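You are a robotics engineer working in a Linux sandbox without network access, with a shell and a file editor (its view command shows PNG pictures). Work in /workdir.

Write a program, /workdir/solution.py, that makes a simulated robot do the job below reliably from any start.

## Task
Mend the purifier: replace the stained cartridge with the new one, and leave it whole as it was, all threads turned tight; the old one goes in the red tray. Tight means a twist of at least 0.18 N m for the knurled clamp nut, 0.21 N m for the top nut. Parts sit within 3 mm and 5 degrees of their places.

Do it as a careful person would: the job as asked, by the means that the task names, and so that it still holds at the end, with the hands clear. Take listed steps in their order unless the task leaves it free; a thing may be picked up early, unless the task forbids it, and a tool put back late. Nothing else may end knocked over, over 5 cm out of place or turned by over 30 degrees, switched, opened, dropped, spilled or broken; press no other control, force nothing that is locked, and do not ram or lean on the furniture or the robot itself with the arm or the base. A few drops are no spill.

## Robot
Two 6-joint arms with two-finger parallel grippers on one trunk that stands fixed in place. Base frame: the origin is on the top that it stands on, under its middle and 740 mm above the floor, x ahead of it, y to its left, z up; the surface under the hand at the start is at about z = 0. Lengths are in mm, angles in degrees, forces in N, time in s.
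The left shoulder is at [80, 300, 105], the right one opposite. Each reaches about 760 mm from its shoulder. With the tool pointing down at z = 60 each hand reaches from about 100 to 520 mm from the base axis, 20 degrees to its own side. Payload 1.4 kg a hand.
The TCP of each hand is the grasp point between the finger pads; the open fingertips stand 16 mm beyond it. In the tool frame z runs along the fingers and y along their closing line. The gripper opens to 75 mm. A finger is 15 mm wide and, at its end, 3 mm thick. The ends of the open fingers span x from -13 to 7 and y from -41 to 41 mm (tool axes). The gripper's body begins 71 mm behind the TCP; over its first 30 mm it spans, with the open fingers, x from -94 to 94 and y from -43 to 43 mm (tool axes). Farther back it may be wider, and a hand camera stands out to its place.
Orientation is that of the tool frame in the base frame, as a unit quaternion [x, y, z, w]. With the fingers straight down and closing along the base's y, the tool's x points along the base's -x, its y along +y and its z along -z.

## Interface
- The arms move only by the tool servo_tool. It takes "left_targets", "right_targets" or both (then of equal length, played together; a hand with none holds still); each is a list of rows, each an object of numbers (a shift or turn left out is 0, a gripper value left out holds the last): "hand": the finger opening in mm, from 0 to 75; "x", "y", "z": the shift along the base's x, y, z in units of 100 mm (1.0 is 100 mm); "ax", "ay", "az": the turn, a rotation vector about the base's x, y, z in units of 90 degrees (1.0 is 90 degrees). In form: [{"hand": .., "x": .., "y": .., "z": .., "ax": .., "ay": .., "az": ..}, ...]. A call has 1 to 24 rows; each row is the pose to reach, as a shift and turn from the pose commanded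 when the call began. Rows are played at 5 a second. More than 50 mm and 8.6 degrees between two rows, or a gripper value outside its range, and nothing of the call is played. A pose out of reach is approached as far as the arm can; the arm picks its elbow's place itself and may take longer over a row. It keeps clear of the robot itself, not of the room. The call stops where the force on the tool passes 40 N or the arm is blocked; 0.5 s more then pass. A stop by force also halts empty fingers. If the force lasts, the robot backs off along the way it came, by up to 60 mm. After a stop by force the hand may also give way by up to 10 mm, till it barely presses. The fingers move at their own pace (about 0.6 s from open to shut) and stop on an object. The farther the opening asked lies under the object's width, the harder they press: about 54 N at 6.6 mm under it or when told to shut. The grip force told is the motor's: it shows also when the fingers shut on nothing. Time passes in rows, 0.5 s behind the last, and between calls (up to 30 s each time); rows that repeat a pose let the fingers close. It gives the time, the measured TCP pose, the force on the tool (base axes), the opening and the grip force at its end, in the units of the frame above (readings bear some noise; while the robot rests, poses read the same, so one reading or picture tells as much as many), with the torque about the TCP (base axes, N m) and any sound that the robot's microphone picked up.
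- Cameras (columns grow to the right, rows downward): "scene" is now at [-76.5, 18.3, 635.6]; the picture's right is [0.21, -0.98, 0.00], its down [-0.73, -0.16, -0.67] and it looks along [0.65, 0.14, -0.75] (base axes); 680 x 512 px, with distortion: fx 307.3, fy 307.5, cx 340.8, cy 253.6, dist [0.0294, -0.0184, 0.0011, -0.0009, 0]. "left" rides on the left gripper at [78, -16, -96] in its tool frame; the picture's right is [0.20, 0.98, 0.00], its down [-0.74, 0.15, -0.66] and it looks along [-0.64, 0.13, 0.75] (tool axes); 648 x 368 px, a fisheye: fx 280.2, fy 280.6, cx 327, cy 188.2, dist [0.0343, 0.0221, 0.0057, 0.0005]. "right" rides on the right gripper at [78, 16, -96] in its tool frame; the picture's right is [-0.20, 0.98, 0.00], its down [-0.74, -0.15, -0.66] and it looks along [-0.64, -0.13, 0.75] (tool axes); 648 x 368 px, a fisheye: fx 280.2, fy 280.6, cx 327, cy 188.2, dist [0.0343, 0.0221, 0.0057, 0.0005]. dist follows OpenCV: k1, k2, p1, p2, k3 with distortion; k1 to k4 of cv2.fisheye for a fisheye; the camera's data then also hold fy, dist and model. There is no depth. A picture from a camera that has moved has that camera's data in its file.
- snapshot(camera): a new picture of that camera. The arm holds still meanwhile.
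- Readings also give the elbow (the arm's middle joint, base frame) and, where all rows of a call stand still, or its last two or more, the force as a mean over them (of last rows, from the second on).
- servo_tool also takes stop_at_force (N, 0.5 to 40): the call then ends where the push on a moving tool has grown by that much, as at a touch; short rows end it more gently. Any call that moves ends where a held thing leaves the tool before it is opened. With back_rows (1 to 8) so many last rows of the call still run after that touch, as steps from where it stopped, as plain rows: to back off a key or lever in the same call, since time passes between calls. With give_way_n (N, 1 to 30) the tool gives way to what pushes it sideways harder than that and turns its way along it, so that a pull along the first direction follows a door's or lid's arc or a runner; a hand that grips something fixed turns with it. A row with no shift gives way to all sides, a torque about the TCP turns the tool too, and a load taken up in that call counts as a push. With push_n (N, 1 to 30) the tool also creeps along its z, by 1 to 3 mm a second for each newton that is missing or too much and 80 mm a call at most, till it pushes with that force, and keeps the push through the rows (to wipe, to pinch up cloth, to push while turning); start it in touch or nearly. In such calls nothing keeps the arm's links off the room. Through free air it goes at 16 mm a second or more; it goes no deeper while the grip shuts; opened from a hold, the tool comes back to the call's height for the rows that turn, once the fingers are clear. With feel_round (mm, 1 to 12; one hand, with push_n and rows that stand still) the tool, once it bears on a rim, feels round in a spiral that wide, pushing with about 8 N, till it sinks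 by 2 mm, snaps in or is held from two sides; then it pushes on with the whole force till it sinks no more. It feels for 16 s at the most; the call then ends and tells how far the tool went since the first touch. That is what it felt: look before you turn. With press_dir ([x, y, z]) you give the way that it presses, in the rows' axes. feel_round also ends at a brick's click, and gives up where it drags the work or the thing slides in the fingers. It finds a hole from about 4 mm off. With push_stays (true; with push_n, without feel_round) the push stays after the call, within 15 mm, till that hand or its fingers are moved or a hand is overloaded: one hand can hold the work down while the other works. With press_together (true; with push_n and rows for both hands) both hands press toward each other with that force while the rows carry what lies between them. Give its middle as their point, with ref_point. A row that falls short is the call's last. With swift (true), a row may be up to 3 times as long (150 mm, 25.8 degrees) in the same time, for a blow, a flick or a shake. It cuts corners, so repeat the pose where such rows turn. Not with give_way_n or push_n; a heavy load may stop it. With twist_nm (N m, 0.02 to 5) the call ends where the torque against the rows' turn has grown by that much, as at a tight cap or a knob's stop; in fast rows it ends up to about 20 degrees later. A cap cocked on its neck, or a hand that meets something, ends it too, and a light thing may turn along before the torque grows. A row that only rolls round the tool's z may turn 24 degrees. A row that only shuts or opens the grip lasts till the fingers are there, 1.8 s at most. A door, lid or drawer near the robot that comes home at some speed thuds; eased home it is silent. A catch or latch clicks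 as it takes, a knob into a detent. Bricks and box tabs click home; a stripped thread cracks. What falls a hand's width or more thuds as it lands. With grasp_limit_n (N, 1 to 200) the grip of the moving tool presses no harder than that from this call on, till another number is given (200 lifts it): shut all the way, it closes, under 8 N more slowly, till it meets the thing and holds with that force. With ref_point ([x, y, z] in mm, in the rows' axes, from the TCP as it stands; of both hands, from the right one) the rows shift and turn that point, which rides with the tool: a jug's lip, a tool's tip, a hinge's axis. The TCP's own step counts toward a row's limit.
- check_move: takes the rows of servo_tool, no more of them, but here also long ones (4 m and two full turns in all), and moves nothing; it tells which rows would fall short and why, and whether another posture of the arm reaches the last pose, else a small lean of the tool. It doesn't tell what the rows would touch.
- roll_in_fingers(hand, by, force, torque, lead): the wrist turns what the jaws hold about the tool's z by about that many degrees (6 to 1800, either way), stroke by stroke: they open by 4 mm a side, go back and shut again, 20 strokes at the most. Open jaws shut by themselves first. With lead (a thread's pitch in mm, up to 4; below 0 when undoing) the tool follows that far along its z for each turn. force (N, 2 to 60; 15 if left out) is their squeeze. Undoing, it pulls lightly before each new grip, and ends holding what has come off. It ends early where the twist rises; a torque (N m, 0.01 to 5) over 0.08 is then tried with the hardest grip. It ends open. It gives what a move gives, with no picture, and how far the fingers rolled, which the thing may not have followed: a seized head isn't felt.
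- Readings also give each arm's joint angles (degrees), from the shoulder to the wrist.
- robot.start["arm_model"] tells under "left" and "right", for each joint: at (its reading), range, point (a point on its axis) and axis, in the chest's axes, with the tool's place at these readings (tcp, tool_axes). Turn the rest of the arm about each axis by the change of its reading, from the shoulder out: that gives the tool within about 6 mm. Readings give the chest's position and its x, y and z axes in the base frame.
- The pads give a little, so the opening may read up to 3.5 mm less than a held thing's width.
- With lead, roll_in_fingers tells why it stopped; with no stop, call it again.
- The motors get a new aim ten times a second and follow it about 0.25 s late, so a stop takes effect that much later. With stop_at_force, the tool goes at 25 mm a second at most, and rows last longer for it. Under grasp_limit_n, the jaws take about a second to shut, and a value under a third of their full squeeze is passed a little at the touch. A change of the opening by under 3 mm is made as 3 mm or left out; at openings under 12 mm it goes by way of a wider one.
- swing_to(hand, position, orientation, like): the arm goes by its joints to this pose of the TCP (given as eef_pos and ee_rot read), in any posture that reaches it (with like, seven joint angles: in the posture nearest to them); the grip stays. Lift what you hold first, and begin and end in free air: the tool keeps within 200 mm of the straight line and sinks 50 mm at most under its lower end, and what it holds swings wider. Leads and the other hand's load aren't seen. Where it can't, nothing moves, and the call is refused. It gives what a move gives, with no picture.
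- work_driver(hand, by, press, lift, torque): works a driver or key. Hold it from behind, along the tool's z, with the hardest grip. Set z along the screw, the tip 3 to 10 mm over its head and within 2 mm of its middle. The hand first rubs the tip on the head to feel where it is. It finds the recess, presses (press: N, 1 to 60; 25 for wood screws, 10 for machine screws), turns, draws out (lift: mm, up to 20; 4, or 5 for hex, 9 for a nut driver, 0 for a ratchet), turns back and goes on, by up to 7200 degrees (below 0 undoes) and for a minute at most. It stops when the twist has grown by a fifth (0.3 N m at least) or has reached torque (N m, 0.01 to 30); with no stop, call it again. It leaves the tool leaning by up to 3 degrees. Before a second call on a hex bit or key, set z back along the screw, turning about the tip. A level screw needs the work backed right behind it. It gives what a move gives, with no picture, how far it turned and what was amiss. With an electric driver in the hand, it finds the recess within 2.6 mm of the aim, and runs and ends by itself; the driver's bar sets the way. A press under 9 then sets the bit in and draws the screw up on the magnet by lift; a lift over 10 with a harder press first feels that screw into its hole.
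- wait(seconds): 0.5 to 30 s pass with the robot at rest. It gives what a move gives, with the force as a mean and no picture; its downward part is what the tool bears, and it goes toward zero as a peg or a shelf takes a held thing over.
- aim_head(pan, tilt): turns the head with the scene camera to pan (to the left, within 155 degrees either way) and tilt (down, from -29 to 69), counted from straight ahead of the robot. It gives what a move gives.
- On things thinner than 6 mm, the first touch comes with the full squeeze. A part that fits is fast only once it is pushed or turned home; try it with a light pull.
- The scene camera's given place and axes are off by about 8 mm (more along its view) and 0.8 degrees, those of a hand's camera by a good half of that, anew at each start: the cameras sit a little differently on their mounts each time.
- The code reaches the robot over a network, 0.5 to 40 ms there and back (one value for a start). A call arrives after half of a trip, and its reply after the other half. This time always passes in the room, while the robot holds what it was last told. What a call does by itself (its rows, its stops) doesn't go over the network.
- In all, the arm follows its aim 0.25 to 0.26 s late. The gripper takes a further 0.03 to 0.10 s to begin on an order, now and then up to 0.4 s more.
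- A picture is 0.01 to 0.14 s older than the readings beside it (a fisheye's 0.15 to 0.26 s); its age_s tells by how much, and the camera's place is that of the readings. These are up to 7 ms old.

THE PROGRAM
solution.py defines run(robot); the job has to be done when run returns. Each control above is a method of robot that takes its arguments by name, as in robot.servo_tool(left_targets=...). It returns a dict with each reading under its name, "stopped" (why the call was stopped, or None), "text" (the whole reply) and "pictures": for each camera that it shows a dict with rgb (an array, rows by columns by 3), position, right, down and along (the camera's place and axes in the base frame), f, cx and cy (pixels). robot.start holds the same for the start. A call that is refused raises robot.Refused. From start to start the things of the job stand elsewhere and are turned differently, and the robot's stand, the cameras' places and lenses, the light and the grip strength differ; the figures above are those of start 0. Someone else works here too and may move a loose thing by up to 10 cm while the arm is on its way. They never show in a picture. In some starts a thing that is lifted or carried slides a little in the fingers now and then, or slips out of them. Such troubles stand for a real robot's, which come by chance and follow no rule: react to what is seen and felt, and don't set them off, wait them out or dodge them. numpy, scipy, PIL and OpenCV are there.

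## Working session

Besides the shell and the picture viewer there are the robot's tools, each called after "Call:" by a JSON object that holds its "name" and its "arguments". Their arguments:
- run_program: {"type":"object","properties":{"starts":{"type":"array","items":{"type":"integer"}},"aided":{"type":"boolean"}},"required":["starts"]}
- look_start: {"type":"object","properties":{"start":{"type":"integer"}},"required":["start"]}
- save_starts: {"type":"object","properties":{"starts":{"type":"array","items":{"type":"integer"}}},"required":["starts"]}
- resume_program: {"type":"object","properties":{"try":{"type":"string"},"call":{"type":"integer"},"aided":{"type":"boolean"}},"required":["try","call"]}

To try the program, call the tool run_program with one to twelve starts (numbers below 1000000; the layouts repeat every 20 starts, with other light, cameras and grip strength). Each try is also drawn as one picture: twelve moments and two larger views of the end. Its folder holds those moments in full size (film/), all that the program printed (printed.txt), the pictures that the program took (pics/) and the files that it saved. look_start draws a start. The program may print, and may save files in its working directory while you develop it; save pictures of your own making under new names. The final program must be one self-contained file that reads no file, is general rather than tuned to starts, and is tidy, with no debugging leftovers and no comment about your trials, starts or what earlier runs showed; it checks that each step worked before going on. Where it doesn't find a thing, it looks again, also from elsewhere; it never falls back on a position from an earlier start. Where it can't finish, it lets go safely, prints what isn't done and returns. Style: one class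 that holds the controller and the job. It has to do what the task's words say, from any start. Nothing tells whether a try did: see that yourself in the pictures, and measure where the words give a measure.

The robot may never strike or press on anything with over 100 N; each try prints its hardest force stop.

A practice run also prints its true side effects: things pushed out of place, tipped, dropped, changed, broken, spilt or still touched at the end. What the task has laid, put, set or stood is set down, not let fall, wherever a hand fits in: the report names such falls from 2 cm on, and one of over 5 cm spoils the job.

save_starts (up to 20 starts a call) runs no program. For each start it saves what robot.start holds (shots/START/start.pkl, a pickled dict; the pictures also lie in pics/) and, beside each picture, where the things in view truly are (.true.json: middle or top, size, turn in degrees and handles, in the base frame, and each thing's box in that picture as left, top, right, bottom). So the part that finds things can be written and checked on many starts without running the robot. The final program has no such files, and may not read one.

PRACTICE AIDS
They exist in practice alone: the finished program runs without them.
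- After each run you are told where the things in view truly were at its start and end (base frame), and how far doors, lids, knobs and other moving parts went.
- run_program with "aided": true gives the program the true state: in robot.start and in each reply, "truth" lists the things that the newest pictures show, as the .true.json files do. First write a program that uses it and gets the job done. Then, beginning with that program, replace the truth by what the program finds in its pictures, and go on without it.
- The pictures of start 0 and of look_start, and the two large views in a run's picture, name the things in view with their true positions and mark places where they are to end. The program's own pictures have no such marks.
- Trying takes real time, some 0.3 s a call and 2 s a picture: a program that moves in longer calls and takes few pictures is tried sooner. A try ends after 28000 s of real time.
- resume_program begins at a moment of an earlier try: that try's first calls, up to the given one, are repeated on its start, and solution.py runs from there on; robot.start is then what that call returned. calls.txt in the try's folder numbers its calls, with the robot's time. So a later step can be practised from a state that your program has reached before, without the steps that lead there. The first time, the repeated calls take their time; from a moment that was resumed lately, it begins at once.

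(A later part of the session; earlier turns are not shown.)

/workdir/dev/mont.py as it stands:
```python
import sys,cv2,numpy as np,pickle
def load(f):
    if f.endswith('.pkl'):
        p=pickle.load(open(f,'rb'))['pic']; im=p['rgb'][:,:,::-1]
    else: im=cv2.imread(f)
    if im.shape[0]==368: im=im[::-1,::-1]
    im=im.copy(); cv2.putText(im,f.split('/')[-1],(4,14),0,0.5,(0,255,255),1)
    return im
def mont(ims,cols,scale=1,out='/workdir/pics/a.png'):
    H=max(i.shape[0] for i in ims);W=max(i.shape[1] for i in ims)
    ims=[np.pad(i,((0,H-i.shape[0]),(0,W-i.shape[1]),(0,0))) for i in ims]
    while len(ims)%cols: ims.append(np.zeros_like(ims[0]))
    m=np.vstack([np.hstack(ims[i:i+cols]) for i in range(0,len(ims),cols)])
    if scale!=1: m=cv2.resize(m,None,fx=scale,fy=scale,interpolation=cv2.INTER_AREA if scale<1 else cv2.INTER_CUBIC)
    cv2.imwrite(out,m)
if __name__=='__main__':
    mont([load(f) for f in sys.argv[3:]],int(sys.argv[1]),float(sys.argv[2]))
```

Call:
{"name": "run_program", "arguments": {"starts": [0,1,4,6]}}

```text
start 0: the program ran to its end; ended at 400 s after 268 calls; force stops 0; side effects: wf disc is still touched; picture: runs/012_start0/film.png
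truly, at the start (base frame, mm): purifier foot middle [288.0, 121.0, 72.0], turned -60.0 degrees; new cartridge middle [345.0, 313.0, 43.0], turned 16.0 degrees; purifier housing middle [282.0, 131.0, 79.0], turned -60.0 degrees; top nut middle [282.0, 131.0, 143.0], turned -60.0 degrees; scrap top [306.0, -109.0, 4.0], turned -112.0 degrees; spare board middle [310.0, 340.0, 10.0], turned -90.0 degrees; purifier leaflet middle [584.0, 268.0, 133.0], turned -92.0 degrees; red tray middle [306.0, -109.0, 15.0], turned -112.0 degrees
truly, at the end (base frame, mm): purifier foot middle [287.0, 121.0, 72.0], turned -59.0 degrees; new cartridge middle [282.0, 131.0, 59.0], turned -24.0 degrees; pressure disc middle [282.0, 131.0, 108.0], turned -60.0 degrees; purifier housing middle [270.0, 467.0, 55.0], turned 14.0 degrees; knurled clamp nut middle [158.0, 68.0, 7.0], turned -28.0 degrees; top nut middle [162.0, -14.0, 9.0], turned -168.0 degrees; stained cartridge middle [305.0, -109.0, 39.0], turned -82.0 degrees; scrap top [306.0, -109.0, 4.0], turned -112.0 degrees; spare board middle [310.0, 340.0, 10.0], turned -90.0 degrees; red tray middle [306.0, -109.0, 15.0], turned -112.0 degrees; purifier leaflet middle [584.0, 268.0, 133.0], turned -92.0 degrees
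[71 t123] parked top nut [161.4 -22.8  10.9] wall 304
[90 t149] parked housing [280.6 460.8  56.4] wall 350
[137 t252] parked clamp nut [160.2  60.5   9.5] wall 590
[153 t273] parked disc [  99.9 -140.1   11.3] wall 634
[174 t302] parked old cartridge [ 302.9 -118.3   41.2] wall 693
[239 t368] on new cartridge wall 839
[268 t400] Traceback (most recent call last):
  File "solution.py", line 1461, in run
    m.put_on(name); m.checkpoint('on '+name); m.say('on',name,f'wall {time.time()-t:.0f}',show=True)
    ~~~~~~~~^^^^^^
  File "solution.py", line 1376, in put_on
    raise RuntimeError(f"the {name} doesn't reach its seat")
RuntimeError: the disc doesn't reach its seat

start 1: the program ran to its end; ended at 411 s after 265 calls; force stops 0; side effects: wf cartridge is still touched; picture: runs/012_start1/film.png
truly, at the start (base frame, mm): purifier foot middle [242.0, -68.0, 72.0], turned -122.0 degrees; new cartridge middle [276.0, 286.0, 19.0], turned -169.0 degrees; purifier housing middle [248.0, -58.0, 79.0], turned -122.0 degrees; top nut middle [248.0, -58.0, 143.0], turned -122.0 degrees; scrap top [245.0, -307.0, 4.0], turned -64.0 degrees; purifier leaflet middle [542.0, 209.0, 133.0], turned -87.0 degrees; red tray middle [245.0, -307.0, 15.0], turned -64.0 degrees; spare board middle [260.0, 190.0, 10.0], turned -90.0 degrees
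truly, at the end (base frame, mm): purifier foot middle [243.0, -72.0, 72.0], turned -120.0 degrees; new cartridge middle [250.0, -62.0, 72.0], turned -21.0 degrees; pressure disc middle [368.0, -422.0, 6.0], turned 165.0 degrees; purifier housing middle [271.0, -502.0, 55.0], turned 143.0 degrees; knurled clamp nut middle [426.0, -302.0, 7.0], turned -130.0 degrees; top nut middle [386.0, -182.0, 9.0], turned -55.0 degrees; stained cartridge middle [244.0, -308.0, 39.0], turned 143.0 degrees; scrap top [245.0, -307.0, 4.0], turned -64.0 degrees; red tray middle [245.0, -307.0, 15.0], turned -64.0 degrees; spare board middle [260.0, 190.0, 10.0], turned -90.0 degrees; purifier leaflet middle [542.0, 209.0, 133.0], turned -87.0 degrees
[92 t160] parked top nut [ 380.6 -179.7    5.8] wall 362
[108 t184] parked housing [ 259.9 -500.7   55.7] wall 408
[158 t292] parked clamp nut [ 421.1 -300.     3.2] wall 660
[176 t315] parked disc [ 361.  -420.9    6.6] wall 697
[195 t343] parked old cartridge [ 237.9 -306.8   40.1] wall 745
[265 t411] Traceback (most recent call last):
  File "solution.py", line 1461, in run
    m.put_on(name); m.checkpoint('on '+name); m.say('on',name,f'wall {time.time()-t:.0f}',show=True)
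    ~~~~~~~~^^^^^^
  File "solution.py", line 1372, in put_on
    self.thread_on(name, heading)
    ~~~~~~~~~~~~~~^^^^^^^^^^^^^^^
  File "solution.py", line 1349, in thread_on
    raise RuntimeError(f"the {name} doesn't go on the rod")
RuntimeError: the new cartridge doesn't go on the rod

start 4: the program ran to its end; ended at 330 s after 195 calls; force stops 0; side effects: none; picture: runs/012_start4/film.png
truly, at the start (base frame, mm): purifier foot middle [372.0, -52.0, 72.0], turned -64.0 degrees; new cartridge middle [327.0, 158.0, 43.0], turned 100.0 degrees; purifier housing middle [367.0, -41.0, 79.0], turned -64.0 degrees; top nut middle [367.0, -41.0, 143.0], turned -64.0 degrees; scrap top [306.0, -307.0, 4.0], turned -91.0 degrees; red tray middle [306.0, -307.0, 15.0], turned -91.0 degrees; spare board middle [310.0, 190.0, 10.0], turned -90.0 degrees; purifier leaflet middle [583.0, 167.0, 133.0], turned -90.0 degrees
truly, at the end (base frame, mm): purifier foot middle [372.0, -52.0, 72.0], turned -64.0 degrees; new cartridge middle [323.0, 160.0, 43.0], turned 99.0 degrees; pressure disc middle [132.0, 72.0, 6.0], turned 5.0 degrees; purifier housing middle [317.0, -497.0, 55.0], turned -113.0 degrees; knurled clamp nut middle [253.0, -123.0, 7.0], turned -25.0 degrees; top nut middle [173.0, -46.0, 9.0], turned -27.0 degrees; stained cartridge middle [301.0, -306.0, 39.0], turned -74.0 degrees; scrap top [306.0, -307.0, 4.0], turned -91.0 degrees; spare board middle [310.0, 190.0, 10.0], turned -90.0 degrees; red tray middle [306.0, -307.0, 15.0], turned -91.0 degrees; purifier leaflet middle [583.0, 167.0, 133.0], turned -90.0 degrees
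[79 t134] parked top nut [180.7 -38.4  11.8] wall 326
[98 t161] parked housing [ 319.8 -500.5   57.4] wall 380
[149 t270] parked clamp nut [ 261.7 -117.4    9.6] wall 630
[165 t290] parked disc [139.8  81.    9.3] wall 673
[183 t316] parked old cartridge [ 309.2 -305.9   41.7] wall 719
[195 t330] ution.py", line 1365, in put_on
    self.pick_up(name, place)
    ~~~~~~~~~~~~^^^^^^^^^^^^^
  File "solution.py", line 1218, in pick_up
    if self.take(name, plan):
       ~~~~~~~~~^^^^^^^^^^^^
  File "solution.py", line 1149, in take
    self.measure_grip(self.look(hand))
    ~~~~~~~~~~~~~~~~~^^^^^^^^^^^^^^^^^
  File "solution.py", line 1408, in measure_grip
    a=view.tool@self.held.grip; ok=Mender.measure_grip(self,view); b=view.tool@self.held.grip
                                   ~~~~~~~~~~~~~~~~~~~^^^^^^^^^^^
  File "solution.py", line 894, in measure_grip
    raise RuntimeError(f"the {held.name} slipped out of the fingers")
RuntimeError: the new cartridge slipped out of the fingers

start 6: the program ran to its end; ended at 382 s after 248 calls; force stops 0; side effects: wf cartridge is still touched; picture: runs/012_start6/film.png
truly, at the start (base frame, mm): purifier foot middle [196.0, 102.0, 72.0], turned -63.0 degrees; new cartridge middle [233.0, 316.0, 43.0], turned 71.0 degrees; purifier housing middle [191.0, 113.0, 79.0], turned -63.0 degrees; top nut middle [191.0, 113.0, 143.0], turned -63.0 degrees; scrap top [219.0, -164.0, 4.0], turned -113.0 degrees; purifier leaflet middle [488.0, 324.0, 133.0], turned -94.0 degrees; spare board middle [210.0, 340.0, 10.0], turned -90.0 degrees; red tray middle [219.0, -164.0, 15.0], turned -113.0 degrees
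truly, at the end (base frame, mm): purifier foot middle [194.0, 103.0, 72.0], turned -61.0 degrees; new cartridge middle [189.0, 115.0, 70.0], turned 96.0 degrees; pressure disc middle [338.0, 440.0, 6.0], turned -10.0 degrees; purifier housing middle [307.0, 238.0, 55.0], turned -44.0 degrees; knurled clamp nut middle [127.0, -42.0, 7.0], turned -67.0 degrees; top nut middle [268.0, 478.0, 9.0], turned 30.0 degrees; stained cartridge middle [219.0, -164.0, 39.0], turned -126.0 degrees; scrap top [219.0, -164.0, 4.0], turned -113.0 degrees; spare board middle [210.0, 340.0, 10.0], turned -90.0 degrees; red tray middle [219.0, -164.0, 15.0], turned -113.0 degrees; purifier leaflet middle [488.0, 324.0, 133.0], turned -94.0 degrees
[77 t134] parked top nut [280.5 480.3   8.4] wall 349
[98 t161] parked housing [321.1 238.5  54.9] wall 402
[144 t264] parked clamp nut [140.5 -41.8   9.3] wall 658
[161 t285] parked disc [359.9 441.2   4.4] wall 700
[180 t312] parked old cartridge [ 223.3 -162.3   42.3] wall 754
[248 t382] Traceback (most recent call last):
  File "solution.py", line 1461, in run
    m.put_on(name); m.checkpoint('on '+name); m.say('on',name,f'wall {time.time()-t:.0f}',show=True)
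    ~~~~~~~~^^^^^^
  File "solution.py", line 1372, in put_on
    self.thread_on(name, heading)
    ~~~~~~~~~~~~~~^^^^^^^^^^^^^^^
  File "solution.py", line 1349, in thread_on
    raise RuntimeError(f"the {name} doesn't go on the rod")
RuntimeError: the new cartridge doesn't go on the rod
```

```bash
cd /workdir/runs; cut -c1-200 012_start0/log.txt | grep -v "regrip" | head -230
```

```text
[3 t4]   travel left [268.4 336.7 196.3] hd 10 pitch 16 miss [-0.1 -0.5  2.2] w 75.0
[11 t10]   travel right [ 268.4 -336.7  196.3] hd -10 pitch 16 miss [-0.3 -0.1  1.5] w 75.0
[19 t13]   spot tray True [ 312.1 -116.1    0. ] ['0.92/0.75', '0.91/0.77']
[19 t13]   spot new cartridge True [355.9 306.1  37. ] [0. 0. 1.] ['0.72/0.85', '0.32/0.38', '0.30/0.40', '0.18/0.49']
[20 t17]   travel left [226.9 169.9 196.3] hd -38 pitch 16 miss [0.5 0.1 0.1] w 60.0
[21 t17]   sight left True [ 5.9 -5.9 -0.7] [ 0.7  1.2 -3.7] s0.90 n255
[22 t19]   travel left [268.4 336.7 196.3] hd 10 pitch 16 miss [ 1.2 -0.   1. ] w 75.0
[23 t22]   travel right [214.7 -13.2 195.8] hd 62 pitch 24 miss [-0.4 -1.3  0.8] w 60.0
[24 t22]   sight right True [ -0.8 -11.2   1.2] [ 0.2  0.4 -1. ] s0.92 n222
[25 t25]   travel right [ 268.4 -336.7  196.3] hd -10 pitch 16 miss [ 1.1  1.1 -0.6] w 75.0
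[25 t25] checkpoint survey
[27 t29]   travel left [284.8 124.7 180.1] hd -38 pitch 20 miss [-0.6  1.3 -1.8] w 54.0
[28 t29]   sight left True [ 0.8 -0.5 -0.3] [ 0.2  0.1 -0.2] s0.90 n208
[31 t32]   sight left True [ 0.4  0.5 -0.5] [ 0.1 -0.  -0.1] s0.88 n239
[33 t34]   before shut top nut [  0.1   0.  147.8] hd -37.7 F [-0.5, -0.5, 0.6] T [0.02, -0.02, 0.01] w 54.0
[34 t35]   shut [  0.1  -0.  134.3] hd -37.8 F [-0.4, -0.2, 0.4] T [-0.02, 0.02, 0.02] w 30.8
[35 t37]   turn 81 h134.5 (8,) None [ -0.2  -0.7 135. ] hd 42.6 F [0.5, 2.0, -5.8] T [-0.22, -0.03, -0.05] w 30.8
[37 t42]   turn 241 h135.0 (8,) None [ -0.2  -1.  135.1] hd 42.7 F [0.3, 1.7, -3.9] T [-0.38, -0.15, 0.04] w 31.0
[39 t48]   turn 402 h135.4 (8,) None [ -0.1  -0.9 135.5] hd 42.7 F [0.3, 3.4, -6.2] T [-0.36, -0.2, -0.01] w 30.5
[41 t54]   turn 562 h135.9 (8,) None [  0.   -0.6 136.4] hd 42.4 F [0.0, 1.6, -5.1] T [-0.27, -0.03, 0.04] w 30.5
[43 t59]   turn 723 h136.3 (8,) None [ -0.4  -0.6 136.8] hd 42.8 F [-0.3, 1.6, -5.9] T [-0.26, -0.03, -0.05] w 30.5
[45 t65]   turn 884 h136.8 (8,) None [  0.1  -1.2 137.6] hd 42.9 F [-0.1, 2.0, -4.5] T [-0.34, -0.18, 0.0] w 30.5
[47 t70]   turn 1044 h137.2 (8,) None [ -0.3  -0.8 138. ] hd 42.5 F [0.0, 1.3, -7.4] T [-0.33, -0.22, 0.0] w 30.8
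[49 t76]   turn 1205 h137.6 (8,) None [ -0.3  -0.5 138. ] hd 43.0 F [0.2, 2.8, -6.3] T [-0.26, -0.11, 0.0] w 31.0
[51 t82]   turn 1365 h138.1 (8,) None [ -0.5  -1.3 138.7] hd 42.5 F [-1.5, 2.7, -6.6] T [-0.35, -0.22, -0.02] w 30.8
[53 t87]   turn 1526 h138.5 (8,) None [ -0.5  -0.5 138.9] hd 42.7 F [0.0, 4.1, -7.1] T [-0.38, -0.12, -0.05] w 31.0
[55 t93]   turn 1687 h139.0 (8,) None [ -0.8  -1.  139.3] hd 42.6 F [-1.0, 2.6, -7.2] T [-0.36, -0.29, 0.02] w 30.8
[57 t99]   turn 1847 h139.4 (8,) None [ -0.4  -0.8 140.4] hd 42.7 F [-0.4, 2.5, -6.3] T [-0.36, -0.21, 0.04] w 30.5
[59 t104]   turn 2008 h139.9 (8,) None [ -0.   -0.6 141.3] hd 42.8 F [-0.1, 1.3, -8.0] T [-0.37, -0.18, -0.05] w 30.5
[61 t110]   turn 2168 h140.3 (8,) None [ -0.8   0.3 146.1] hd 42.5 F [-1.2, 1.6, -0.3] T [-0.05, -0.01, 0.0] w 30.8
[64 t114]   grip top nut True [-0.8  0.1 -1.1] [-0.1 -1.   0. ] s0.92 n36 w 30.8
[64 t114] checkpoint off top nut
[65 t118]   travel left [159.1 -17.3  57.2] hd -73 pitch 19 miss [-1.2 -0.5 -0.3] w 30.8
[66 t118]   grip top nut True [ 0.7  0.2 -0.5] [-0.  -0.9  0. ] s1.00 n40 w 30.8
[69 t121]   press 1.8 [-126.4 -145.2    1.9] hd -72.4 F [0.0, 0.4, 2.3] T [0.01, -0.01, 0.0] w 30.8
[71 t123] checkpoint parked top nut
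[71 t123] parked top nut [161.4 -22.8  10.9] wall 304
[72 t127]   travel left [284.8 124.7 172.1] hd -38 pitch 20 miss [ 0.3 -1.8  2.2] w 74.8
[73 t127]   sight left True [ 0.3  0.6 -0.3] [-0.  -0.2 -0.7] s0.86 n197
[76 t129]   sight left True [ 0.9  0.2 -0.7] [-0.2 -0.  -0.3] s0.88 n298
[79 t132]   before shut housing [ -0.2  -0.6 116.4] hd -38.0 F [0.1, 0.7, -0.6] T [-0.01, 0.01, 0.0] w 74.8
[80 t133]   shut [-0.2 -0.5 24.5] hd -37.7 F [-1.4, 0.4, -0.7] T [-0.02, -0.01, 0.0] w 57.0
[82 t137]   grip housing True [-0.1 -0.1 -0.4] [-0.2  0.5  0.1] s0.84 n173 w 57.0
[82 t137] checkpoint off housing
[83 t141]   travel left [276.6 457.8 148.5] hd 36 pitch 20 miss [ 0.  -1.2 -0.5] w 57.0
[84 t141]   grip housing True [-0.5  0.1  0.3] [ 0.3 -0.3 -0.1] s0.91 n187 w 57.0
[88 t146]   press 1.4 [ -7.2 338.4   1.4] hd 36.1 F [-0.5, 0.8, 1.8] T [-0.07, 0.1, -0.01] w 57.0
[90 t149] checkpoint parked housing
[90 t149] parked housing [280.6 460.8  56.4] wall 350
[91 t152]   travel left [284.8 124.7 172.1] hd -38 pitch 20 miss [1.5 0.4 1.9] w 48.5
[92 t152]   sight left True [ 0.5 -0.1 -0.2] [ 0.   0.  -0.4] s0.86 n288
[95 t155]   sight left True [ 1.   0.8 -0.4] [-0.1  0.  -0. ] s0.78 n376
[98 t158]   before shut clamp nut [ -0.3  -0.1 118.5] hd -37.9 F [-0.7, 0.7, 0.0] T [0.0, -0.02, -0.03] w 48.5
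[99 t159]   shut [ -0.2   0.2 106.5] hd -37.9 F [-1.4, 0.1, 0.7] T [-0.05, -0.03, 0.0] w 23.2
[100 t161]   turn 80 h106.8 (8,) None [ -1.3  -0.4 107.4] hd 42.3 F [-3.5, 3.2, -7.1] T [-0.4, -0.23, 0.0] w 23.2
[102 t167]   turn 240 h107.4 (8,) None [ -1.2  -0.8 110. ] hd 41.9 F [0.1, 1.4, -4.2] T [-0.19, -0.02, 0.0] w 24.8
[104 t172]   turn 400 h107.9 (8,) None [ -0.9  -0.5 110.2] hd 42.4 F [-0.1, 1.7, -5.4] T [-0.29, 0.03, 0.0] w 23.2
[106 t178]   turn 560 h108.5 (8,) None [ -0.9  -0.4 110.5] hd 41.9 F [-0.3, 1.5, -4.2] T [-0.33, -0.19, -0.02] w 24.8
[108 t184]   turn 720 h109.0 (8,) None [ -0.9  -0.4 111.3] hd 42.2 F [-1.1, 2.5, -6.4] T [-0.36, -0.15, 0.01] w 23.2
[110 t189]   turn 880 h109.6 (8,) None [ -1.   -0.5 111.8] hd 42.0 F [-0.1, 1.5, -3.7] T [-0.14, 0.02, -0.02] w 24.8
[112 t195]   turn 1040 h110.1 (8,) None [ -1.4  -0.4 112.4] hd 42.3 F [-0.6, 3.4, -5.6] T [-0.35, -0.14, -0.03] w 23.2
[114 t200]   turn 1201 h110.7 (8,) None [ -0.6  -0.2 112.6] hd 42.3 F [-0.1, 2.3, -5.7] T [-0.33, -0.16, -0.06] w 24.8
[116 t206]   turn 1361 h111.2 (8,) None [ -0.8  -0.3 113.2] hd 42.6 F [-0.5, 1.8, -6.0] T [-0.35, -0.21, -0.03] w 23.2
[118 t212]   turn 1521 h111.8 (8,) None [ -1.1  -0.6 113.8] hd 42.0 F [-0.8, 2.8, -5.5] T [-0.35, -0.23, -0.05] w 24.8
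[120 t217]   turn 1681 h112.4 (8,) None [ -0.8  -0.5 114. ] hd 42.4 F [-0.5, 2.8, -5.9] T [-0.38, -0.21, 0.01] w 23.2
[122 t223]   turn 1841 h112.9 (8,) None [ -0.7  -0.5 115.1] hd 42.1 F [-0.7, 1.4, -5.3] T [-0.33, -0.21, 0.01] w 24.8
[124 t229]   turn 2002 h113.5 (8,) None [ -0.9  -0.1 115.8] hd 42.1 F [-0.8, 2.9, -5.7] T [-0.19, -0.02, -0.06] w 23.2
[126 t234]   turn 2161 h114.0 (8,) None [ -0.7  -0.2 116.1] hd 41.9 F [-0.4, 1.1, -5.1] T [-0.07, 0.0, 0.01] w 24.8
[128 t240]   turn 2321 h114.6 (8,) None [ -0.8   0.  122.8] hd 41.7 F [-0.7, 1.3, -0.7] T [0.0, 0.06, 0.01] w 23.2
[131 t244]   grip clamp nut True [-0.2  0.  -1.2] [-0.4 -0.4  0.2] s0.95 n58 w 23.2
[131 t244] checkpoint off clamp nut
[132 t248]   travel left [157.9  62.8  53.3] hd -52 pitch 20 miss [ 0.3 -0.8  1.7] w 23.2
[133 t248]   grip clamp nut True [-0.   0.   0.1] [-0.1 -0.4  0. ] s1.00 n61 w 23.2
[135 t250]   press 2.5 [-127.6  -61.9    2.5] hd -52.5 F [-0.2, 1.6, 5.1] T [0.05, 0.07, 0.02] w 23.2
[137 t252] checkpoint parked clamp nut
[137 t252] parked clamp nut [160.2  60.5   9.5] wall 590
[138 t255]   travel left [284.8 124.7 172.1] hd -38 pitch 20 miss [ 0.2 -0.6  1.6] w 62.2
[139 t255]   sight left True [-0.  -0.9 -0.5] [ 0.1  0.  -0.3] s0.86 n267
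[141 t257]   sight left True [ 0.6  0.7 -0.1] [-0.1 -0.1 -0.1] s0.77 n363
[142 t258]   before shut disc [ -0.2   0.1 106. ] hd -38.0 F [0.1, -0.1, -0.1] T [0.03, 0.06, 0.0] w 62.2
[143 t260]   shut [-0.1  0.  93. ] hd -38.3 F [-1.4, -0.2, 0.7] T [0.05, -0.01, 0.02] w 36.2
[145 t262]   grip disc True [0.2 0.  1.7] [ 0.5  0.5 -0.2] s0.67 n54 w 36.2
[145 t262] checkpoint off disc
[146 t266]   travel left [ 100.6 -136.    48.3] hd -99 pitch 20 miss [ 0.5  0.1 -1.4] w 36.2
[147 t266]   grip disc True [-0.4 -0.1  0.4] [ 0.3 -0.1 -0.1] s0.96 n81 w 36.2
[151 t270]   press 5.3 [-187.9 -262.5    5.3] hd -99.8 F [-0.5, -0.1, 4.5] T [0.1, 0.09, -0.03] w 36.2
[153 t273] checkpoint parked disc
[153 t273] parked disc [  99.9 -140.1   11.3] wall 634
[155 t278]   travel left [285.3 124.3 172.4] hd -38 pitch 14 miss [-0.6  0.4  1.7] w 62.2
[156 t278]   sight left True [ 0.1 -1.1  0.5] [ 0.1 -0.  -0.2] s0.79 n253
[159 t281]   sight left True [1.1 0.7 0.1] [ 0.1 -0.   0.1] s0.75 n358
[161 t283]   before shut old cartridge [-0.1  0.4 79.6] hd -38.1 F [0.5, -1.1, 0.0] T [-0.03, 0.01, 0.06] w 62.2
[162 t285]   shut [-0.3  0.5 23.6] hd -38.1 F [0.4, -0.2, -0.1] T [0.0, -0.03, -0.01] w 38.0
[164 t288]   grip old cartridge True [-0.3 -0.1  1.7] [ 0.3  0.3 -0.1] s0.06 n12 w 38.0
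[164 t288] checkpoint off old cartridge
[167 t294]   travel left [ 310.6 -113.5  119.7] hd -59 pitch 14 miss [-0.1  0.6 -2. ] w 38.0
[168 t294]   grip old cartridge True [-0.1 -0.1  0. ] [ 0.1  0.  -0.1] s0.89 n171 w 38.0
[168 t294]   spot tray True [ 303.6 -117.1    0. ] ['0.97/0.93', '0.97/0.93', '0.97/0.93']
[172 t299]   press 2.2 [  15.1 -240.7    6.2] hd -58.9 F [-1.0, 4.2, -2.0] T [-0.02, 0.01, -0.05] w 38.0
[174 t302] checkpoint parked old cartridge
[174 t302] parked old cartridge [ 302.9 -118.3   41.2] wall 693
[175 t306]   travel left [352.7 306.  110.4] hd 1 pitch 14 miss [ 0.9 -1.  -0.3] w 64.0
[176 t306]   spot new cartridge True [353.9 304.   42.1] [0. 0. 1.] ['0.86/0.96', '0.86/0.95', '0.20/0.25', '0.18/0.23']
[181 t310]   spot new cartridge True [353.9 302.5  42.4] [0. 0. 1.] ['0.89/0.92', '0.89/0.92', '0.18/0.23', '0.16/0.10']
[184 t314]   before shut new cartridge [ 66.3 179.4  63.3] hd 1.3 F [-0.1, -0.7, -0.2] T [0.01, -0.02, -0.02] w 64.0
[185 t315]   shut [ 66.2 179.3   7.4] hd 1.2 F [0.3, 0.1, -0.4] T [0.01, -0.02, 0.03] w 39.8
[187 t317]   grip new cartridge True [-0.   0.5 -0.1] [-0.7  1.2  0.3] s0.92 n191 w 39.8
[188 t321]   travel left [284.8 124.6 220.5] hd -38 pitch 16 miss [0.9 0.2 2.6] w 39.8
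[189 t321]   grip new cartridge True [-0.3 -0.1  0.2] [ 0.1  0.  -0. ] s0.91 n188 w 39.8
[189 t321]   sight left True [-0.2 -0.5  0.5] [-0.1  0.  -0.2] s0.85 n146
[192 t323]   grip new cartridge True [-0. -0.  0.] [ 0.  -0.1  0. ] s0.94 n193 w 39.8
[192 t323]   sight left True [0.  0.2 0.1] [ 0.  0. -0.] s0.86 n149
[195 t326]   aligned 148 [ -0.2  -0.6 148.1] hd -38.0 F [-0.3, 0.3, -1.3] T [-0.01, 0.0, -0.01] w 39.8
[196 t328]   sink 137 True [  0.2  -0.3 138.3] hd -38.2 F [2.1, -0.2, -0.7] T [0.01, 0.0, -0.01] w 39.8
[197 t331]   sink 43 True [-0.  -0.6 45.5] hd -38.2 F [-0.5, 0.2, -1.4] T [-0.01, 0.02, 0.02] w 39.8
[198 t331]   grip new cartridge True [ 0.1 -0.  -0.1] [ 0.   0.1 -0.1] s0.91 n187 w 39.8
[198 t331]   sight left True [ 0.5  1.  -0.7] [-0.2 -0.1  0. ] s0.92 n206
[202 t334]   grip new cartridge True [-0.  0.  0.] [0.  0.  0.1] s0.88 n182 w 39.8
[202 t334]   sight left True [ 0.2  1.3 -0.9] [ 0.1 -0.1  0. ] s0.93 n228
[206 t337]   grip new cartridge True [-0. -0.  0.] [ 0.  -0.  -0.1] s0.88 n181 w 39.8
[206 t337]   sight left True [ 0.3 -0.4  0.4] [-0.  -0.1  0. ] s0.94 n230
[209 t340]   aligned 35 [ 0.1 -0.1 35.8] hd -37.8 F [0.8, -0.6, -1.0] T [0.01, 0.01, 0.0] w 39.8
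[210 t341]   sink 24 False [ 1.2 -0.3 31.6] hd -37.7 F [0.4, -0.9, 4.0] T [0.02, 0.07, -0.01] w 39.8
[212 t342]   grip new cartridge True [-0.6 -0.2  0.1] [ 0.3  0.9 -0. ] s0.92 n189 w 39.8
[212 t342]   sight left True [-0.2 -0.6 -0.1] [-0.  -0.  -0.1] s0.93 n225
[216 t346]   grip new cartridge True [ 0.1  0.  -0.1] [ 0.   0.1 -0.1] s0.89 n183 w 39.8
[216 t346]   sight left True [-0.1  0.  -0.1] [ 0.  0. -0.] s0.93 n228
[219 t348]   aligned 35 [-0.4  0.6 35.4] hd -38.0 F [0.2, 0.2, -1.6] T [-0.04, 0.01, -0.04] w 39.8
[220 t350]   sink 24 False [ 0.6 -0.  31.6] hd -37.9 F [0.0, 0.5, 4.5] T [0.06, 0.1, 0.0] w 39.8
[222 t351]   grip new cartridge True [-0.1 -0.   0.1] [ 0.   0.2 -0.1] s0.92 n190 w 39.8
[222 t351]   sight left True [-0.1 -0.3 -0.1] [ 0.  -0.  -0.1] s0.92 n223
[226 t354]   grip new cartridge True [-0. -0.  0.] [ 0.1 -0.1  0. ] s0.90 n184 w 39.8
[226 t354]   sight left True [ 0.4  0.9 -0. ] [-0.  -0.1  0.1] s0.91 n223
[230 t357]   grip new cartridge True [ 0.  0. -0.] [-0.  -0.  -0.1] s0.92 n189 w 39.8
[230 t357]   sight left True [0.4 0.4 0.2] [-0.2  0.1  0.1] s0.93 n226
[233 t359]   grip new cartridge True [ 0. -0. -0.] [0. 0. 0.] s0.93 n191 w 39.8
[233 t359]   sight left True [-0.3 -0.3 -0.1] [ 0.  0. -0.] s0.91 n225
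[233 t359]   aligned 35 [-0.3 -0.  34.8] hd -38.2 F [0.6, 0.1, -0.2] T [-0.01, 0.0, 0.0] w 39.8
[234 t361]   sink 24 True [-0.9  0.4 24.2] hd -38.3 F [-0.7, 0.5, -1.3] T [0.02, 0.0, -0.01] w 39.8
[235 t362]   sink 30.0 True [-1.6  0.9 27.3] hd -38.3 F [0.2, 0.7, -2.7] T [-0.03, -0.01, -0.03] w 39.8
[237 t364]   press 0.1 [ 0.1  0.1 24.1] hd -37.9 F [0.8, 0.0, 3.2] T [0.02, 0.11, -0.04] w 39.8
[239 t368] checkpoint on new cartridge
[239 t368] on new cartridge wall 839
[240 t372]   travel left [ 100.6 -136.3   55.4] hd -100 pitch 20 miss [ 0.8 -1.  -2.3] w 63.8
[241 t372]   spot disc True [ 107.2 -142.7   11. ] [0. 0. 1.] ['0.91/0.93', '0.91/0.92', '0.70/0.39', '0.13/0.17']
[245 t375]   spot disc True [ 106.7 -143.8   11. ] [0. 0. 1.] ['0.85/0.91', '0.85/0.92', '0.42/0.28', '0.11/0.10']
[248 t379]   before shut disc [-180.8 -266.4   17. ] hd -99.6 F [-0.3, 1.8, -0.7] T [0.0, 0.04, -0.04] w 63.8
[249 t380]   shut [-179.6 -269.4    5. ] hd -99.4 F [0.4, -2.2, 1.0] T [0.04, -0.03, 0.01] w 36.2
[251 t382]   grip disc True [-3.1 -0.   0.7] [ 0.7 -0.1 -0.2] s0.91 n81 w 36.2
[253 t386]   travel left [287.2 122.7 175.4] hd -38 pitch 20 miss [-0.1  0.6 -0.1] w 36.2
[254 t386]   grip disc True [-0.2 -0.   0.1] [ 0.   0.1 -0. ] s0.68 n61 w 36.2
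[254 t386]   sight left True [-0.8 -0.   0. ] [-0.2 -0.2 -0.2] s0.91 n245
[258 t390]   grip disc True [ 0.2  0.  -0.2] [0.  0.2 0. ] s0.74 n66 w 36.2
[258 t390]   sight left True [ 0.7  0.8 -0.2] [ 0.1 -0.1  0. ] s0.91 n257
[262 t393]   grip disc True [-0.3 -0.   0.3] [-0.2 -0.3  0.1] s0.68 n61 w 36.2
[262 t393]   sight left True [-0.2 -0.2 -0.1] [-0.1  0.1 -0.1] s0.92 n259
[265 t396]   aligned 148 [  0.4  -0.1 148.1] hd -37.8 F [0.0, 0.3, 0.0] T [0.01, -0.02, 0.03] w 36.2
[266 t397]   sink 137 True [ -0.4   0.3 136.8] hd -37.9 F [0.4, -0.4, 0.5] T [0.01, 0.04, -0.02] w 36.2
[267 t399]   sink 100.0 True [ -0.3   0.5 102.7] hd -37.9 F [-0.6, 0.2, 2.1] T [0.03, 0.02, 0.02] w 36.2
[268 t400]   press 8.2 [ -0.5   0.3 102.2] hd -38.1 F [-0.4, 1.0, 10.1] T [0.1, 0.09, 0.04] w 36.2
[268 t400] Traceback (most recent call last):
  File "solution.py", line 1461, in run
    m.put_on(name); m.checkpoint('on '+name); m.say('on',name,f'wall {time.time()-t:.0f}',show=True)
    ~~~~~~~~^^^^^^
  File "solution.py", line 1376, in put_on
    raise RuntimeError(f"the {name} doesn't reach its seat")
RuntimeError: the disc doesn't reach its seat
```

```bash
cd /workdir/dev; python - <<'E'
from T import *
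ims=[]
for n in (159,192,254,262):
    d=pickle.load(open(f'/workdir/runs/012_start0/v{n}.pkl','rb')); im=d['pic']['rgb'][::-1,::-1,::-1]
    ims.append(cv2.resize(im[60:368,200:480],None,fx=2.5,fy=2.5,interpolation=cv2.INTER_CUBIC))
mont(ims,2,1)
E
ls ../runs/012_start0/film
```

```text
00_0s.png
01_14s.png
02_37s.png
03_59s.png
04_82s.png
05_104s.png
06_133s.png
07_170s.png
08_215s.png
09_269s.png
10_334s.png
11_400s.png
```

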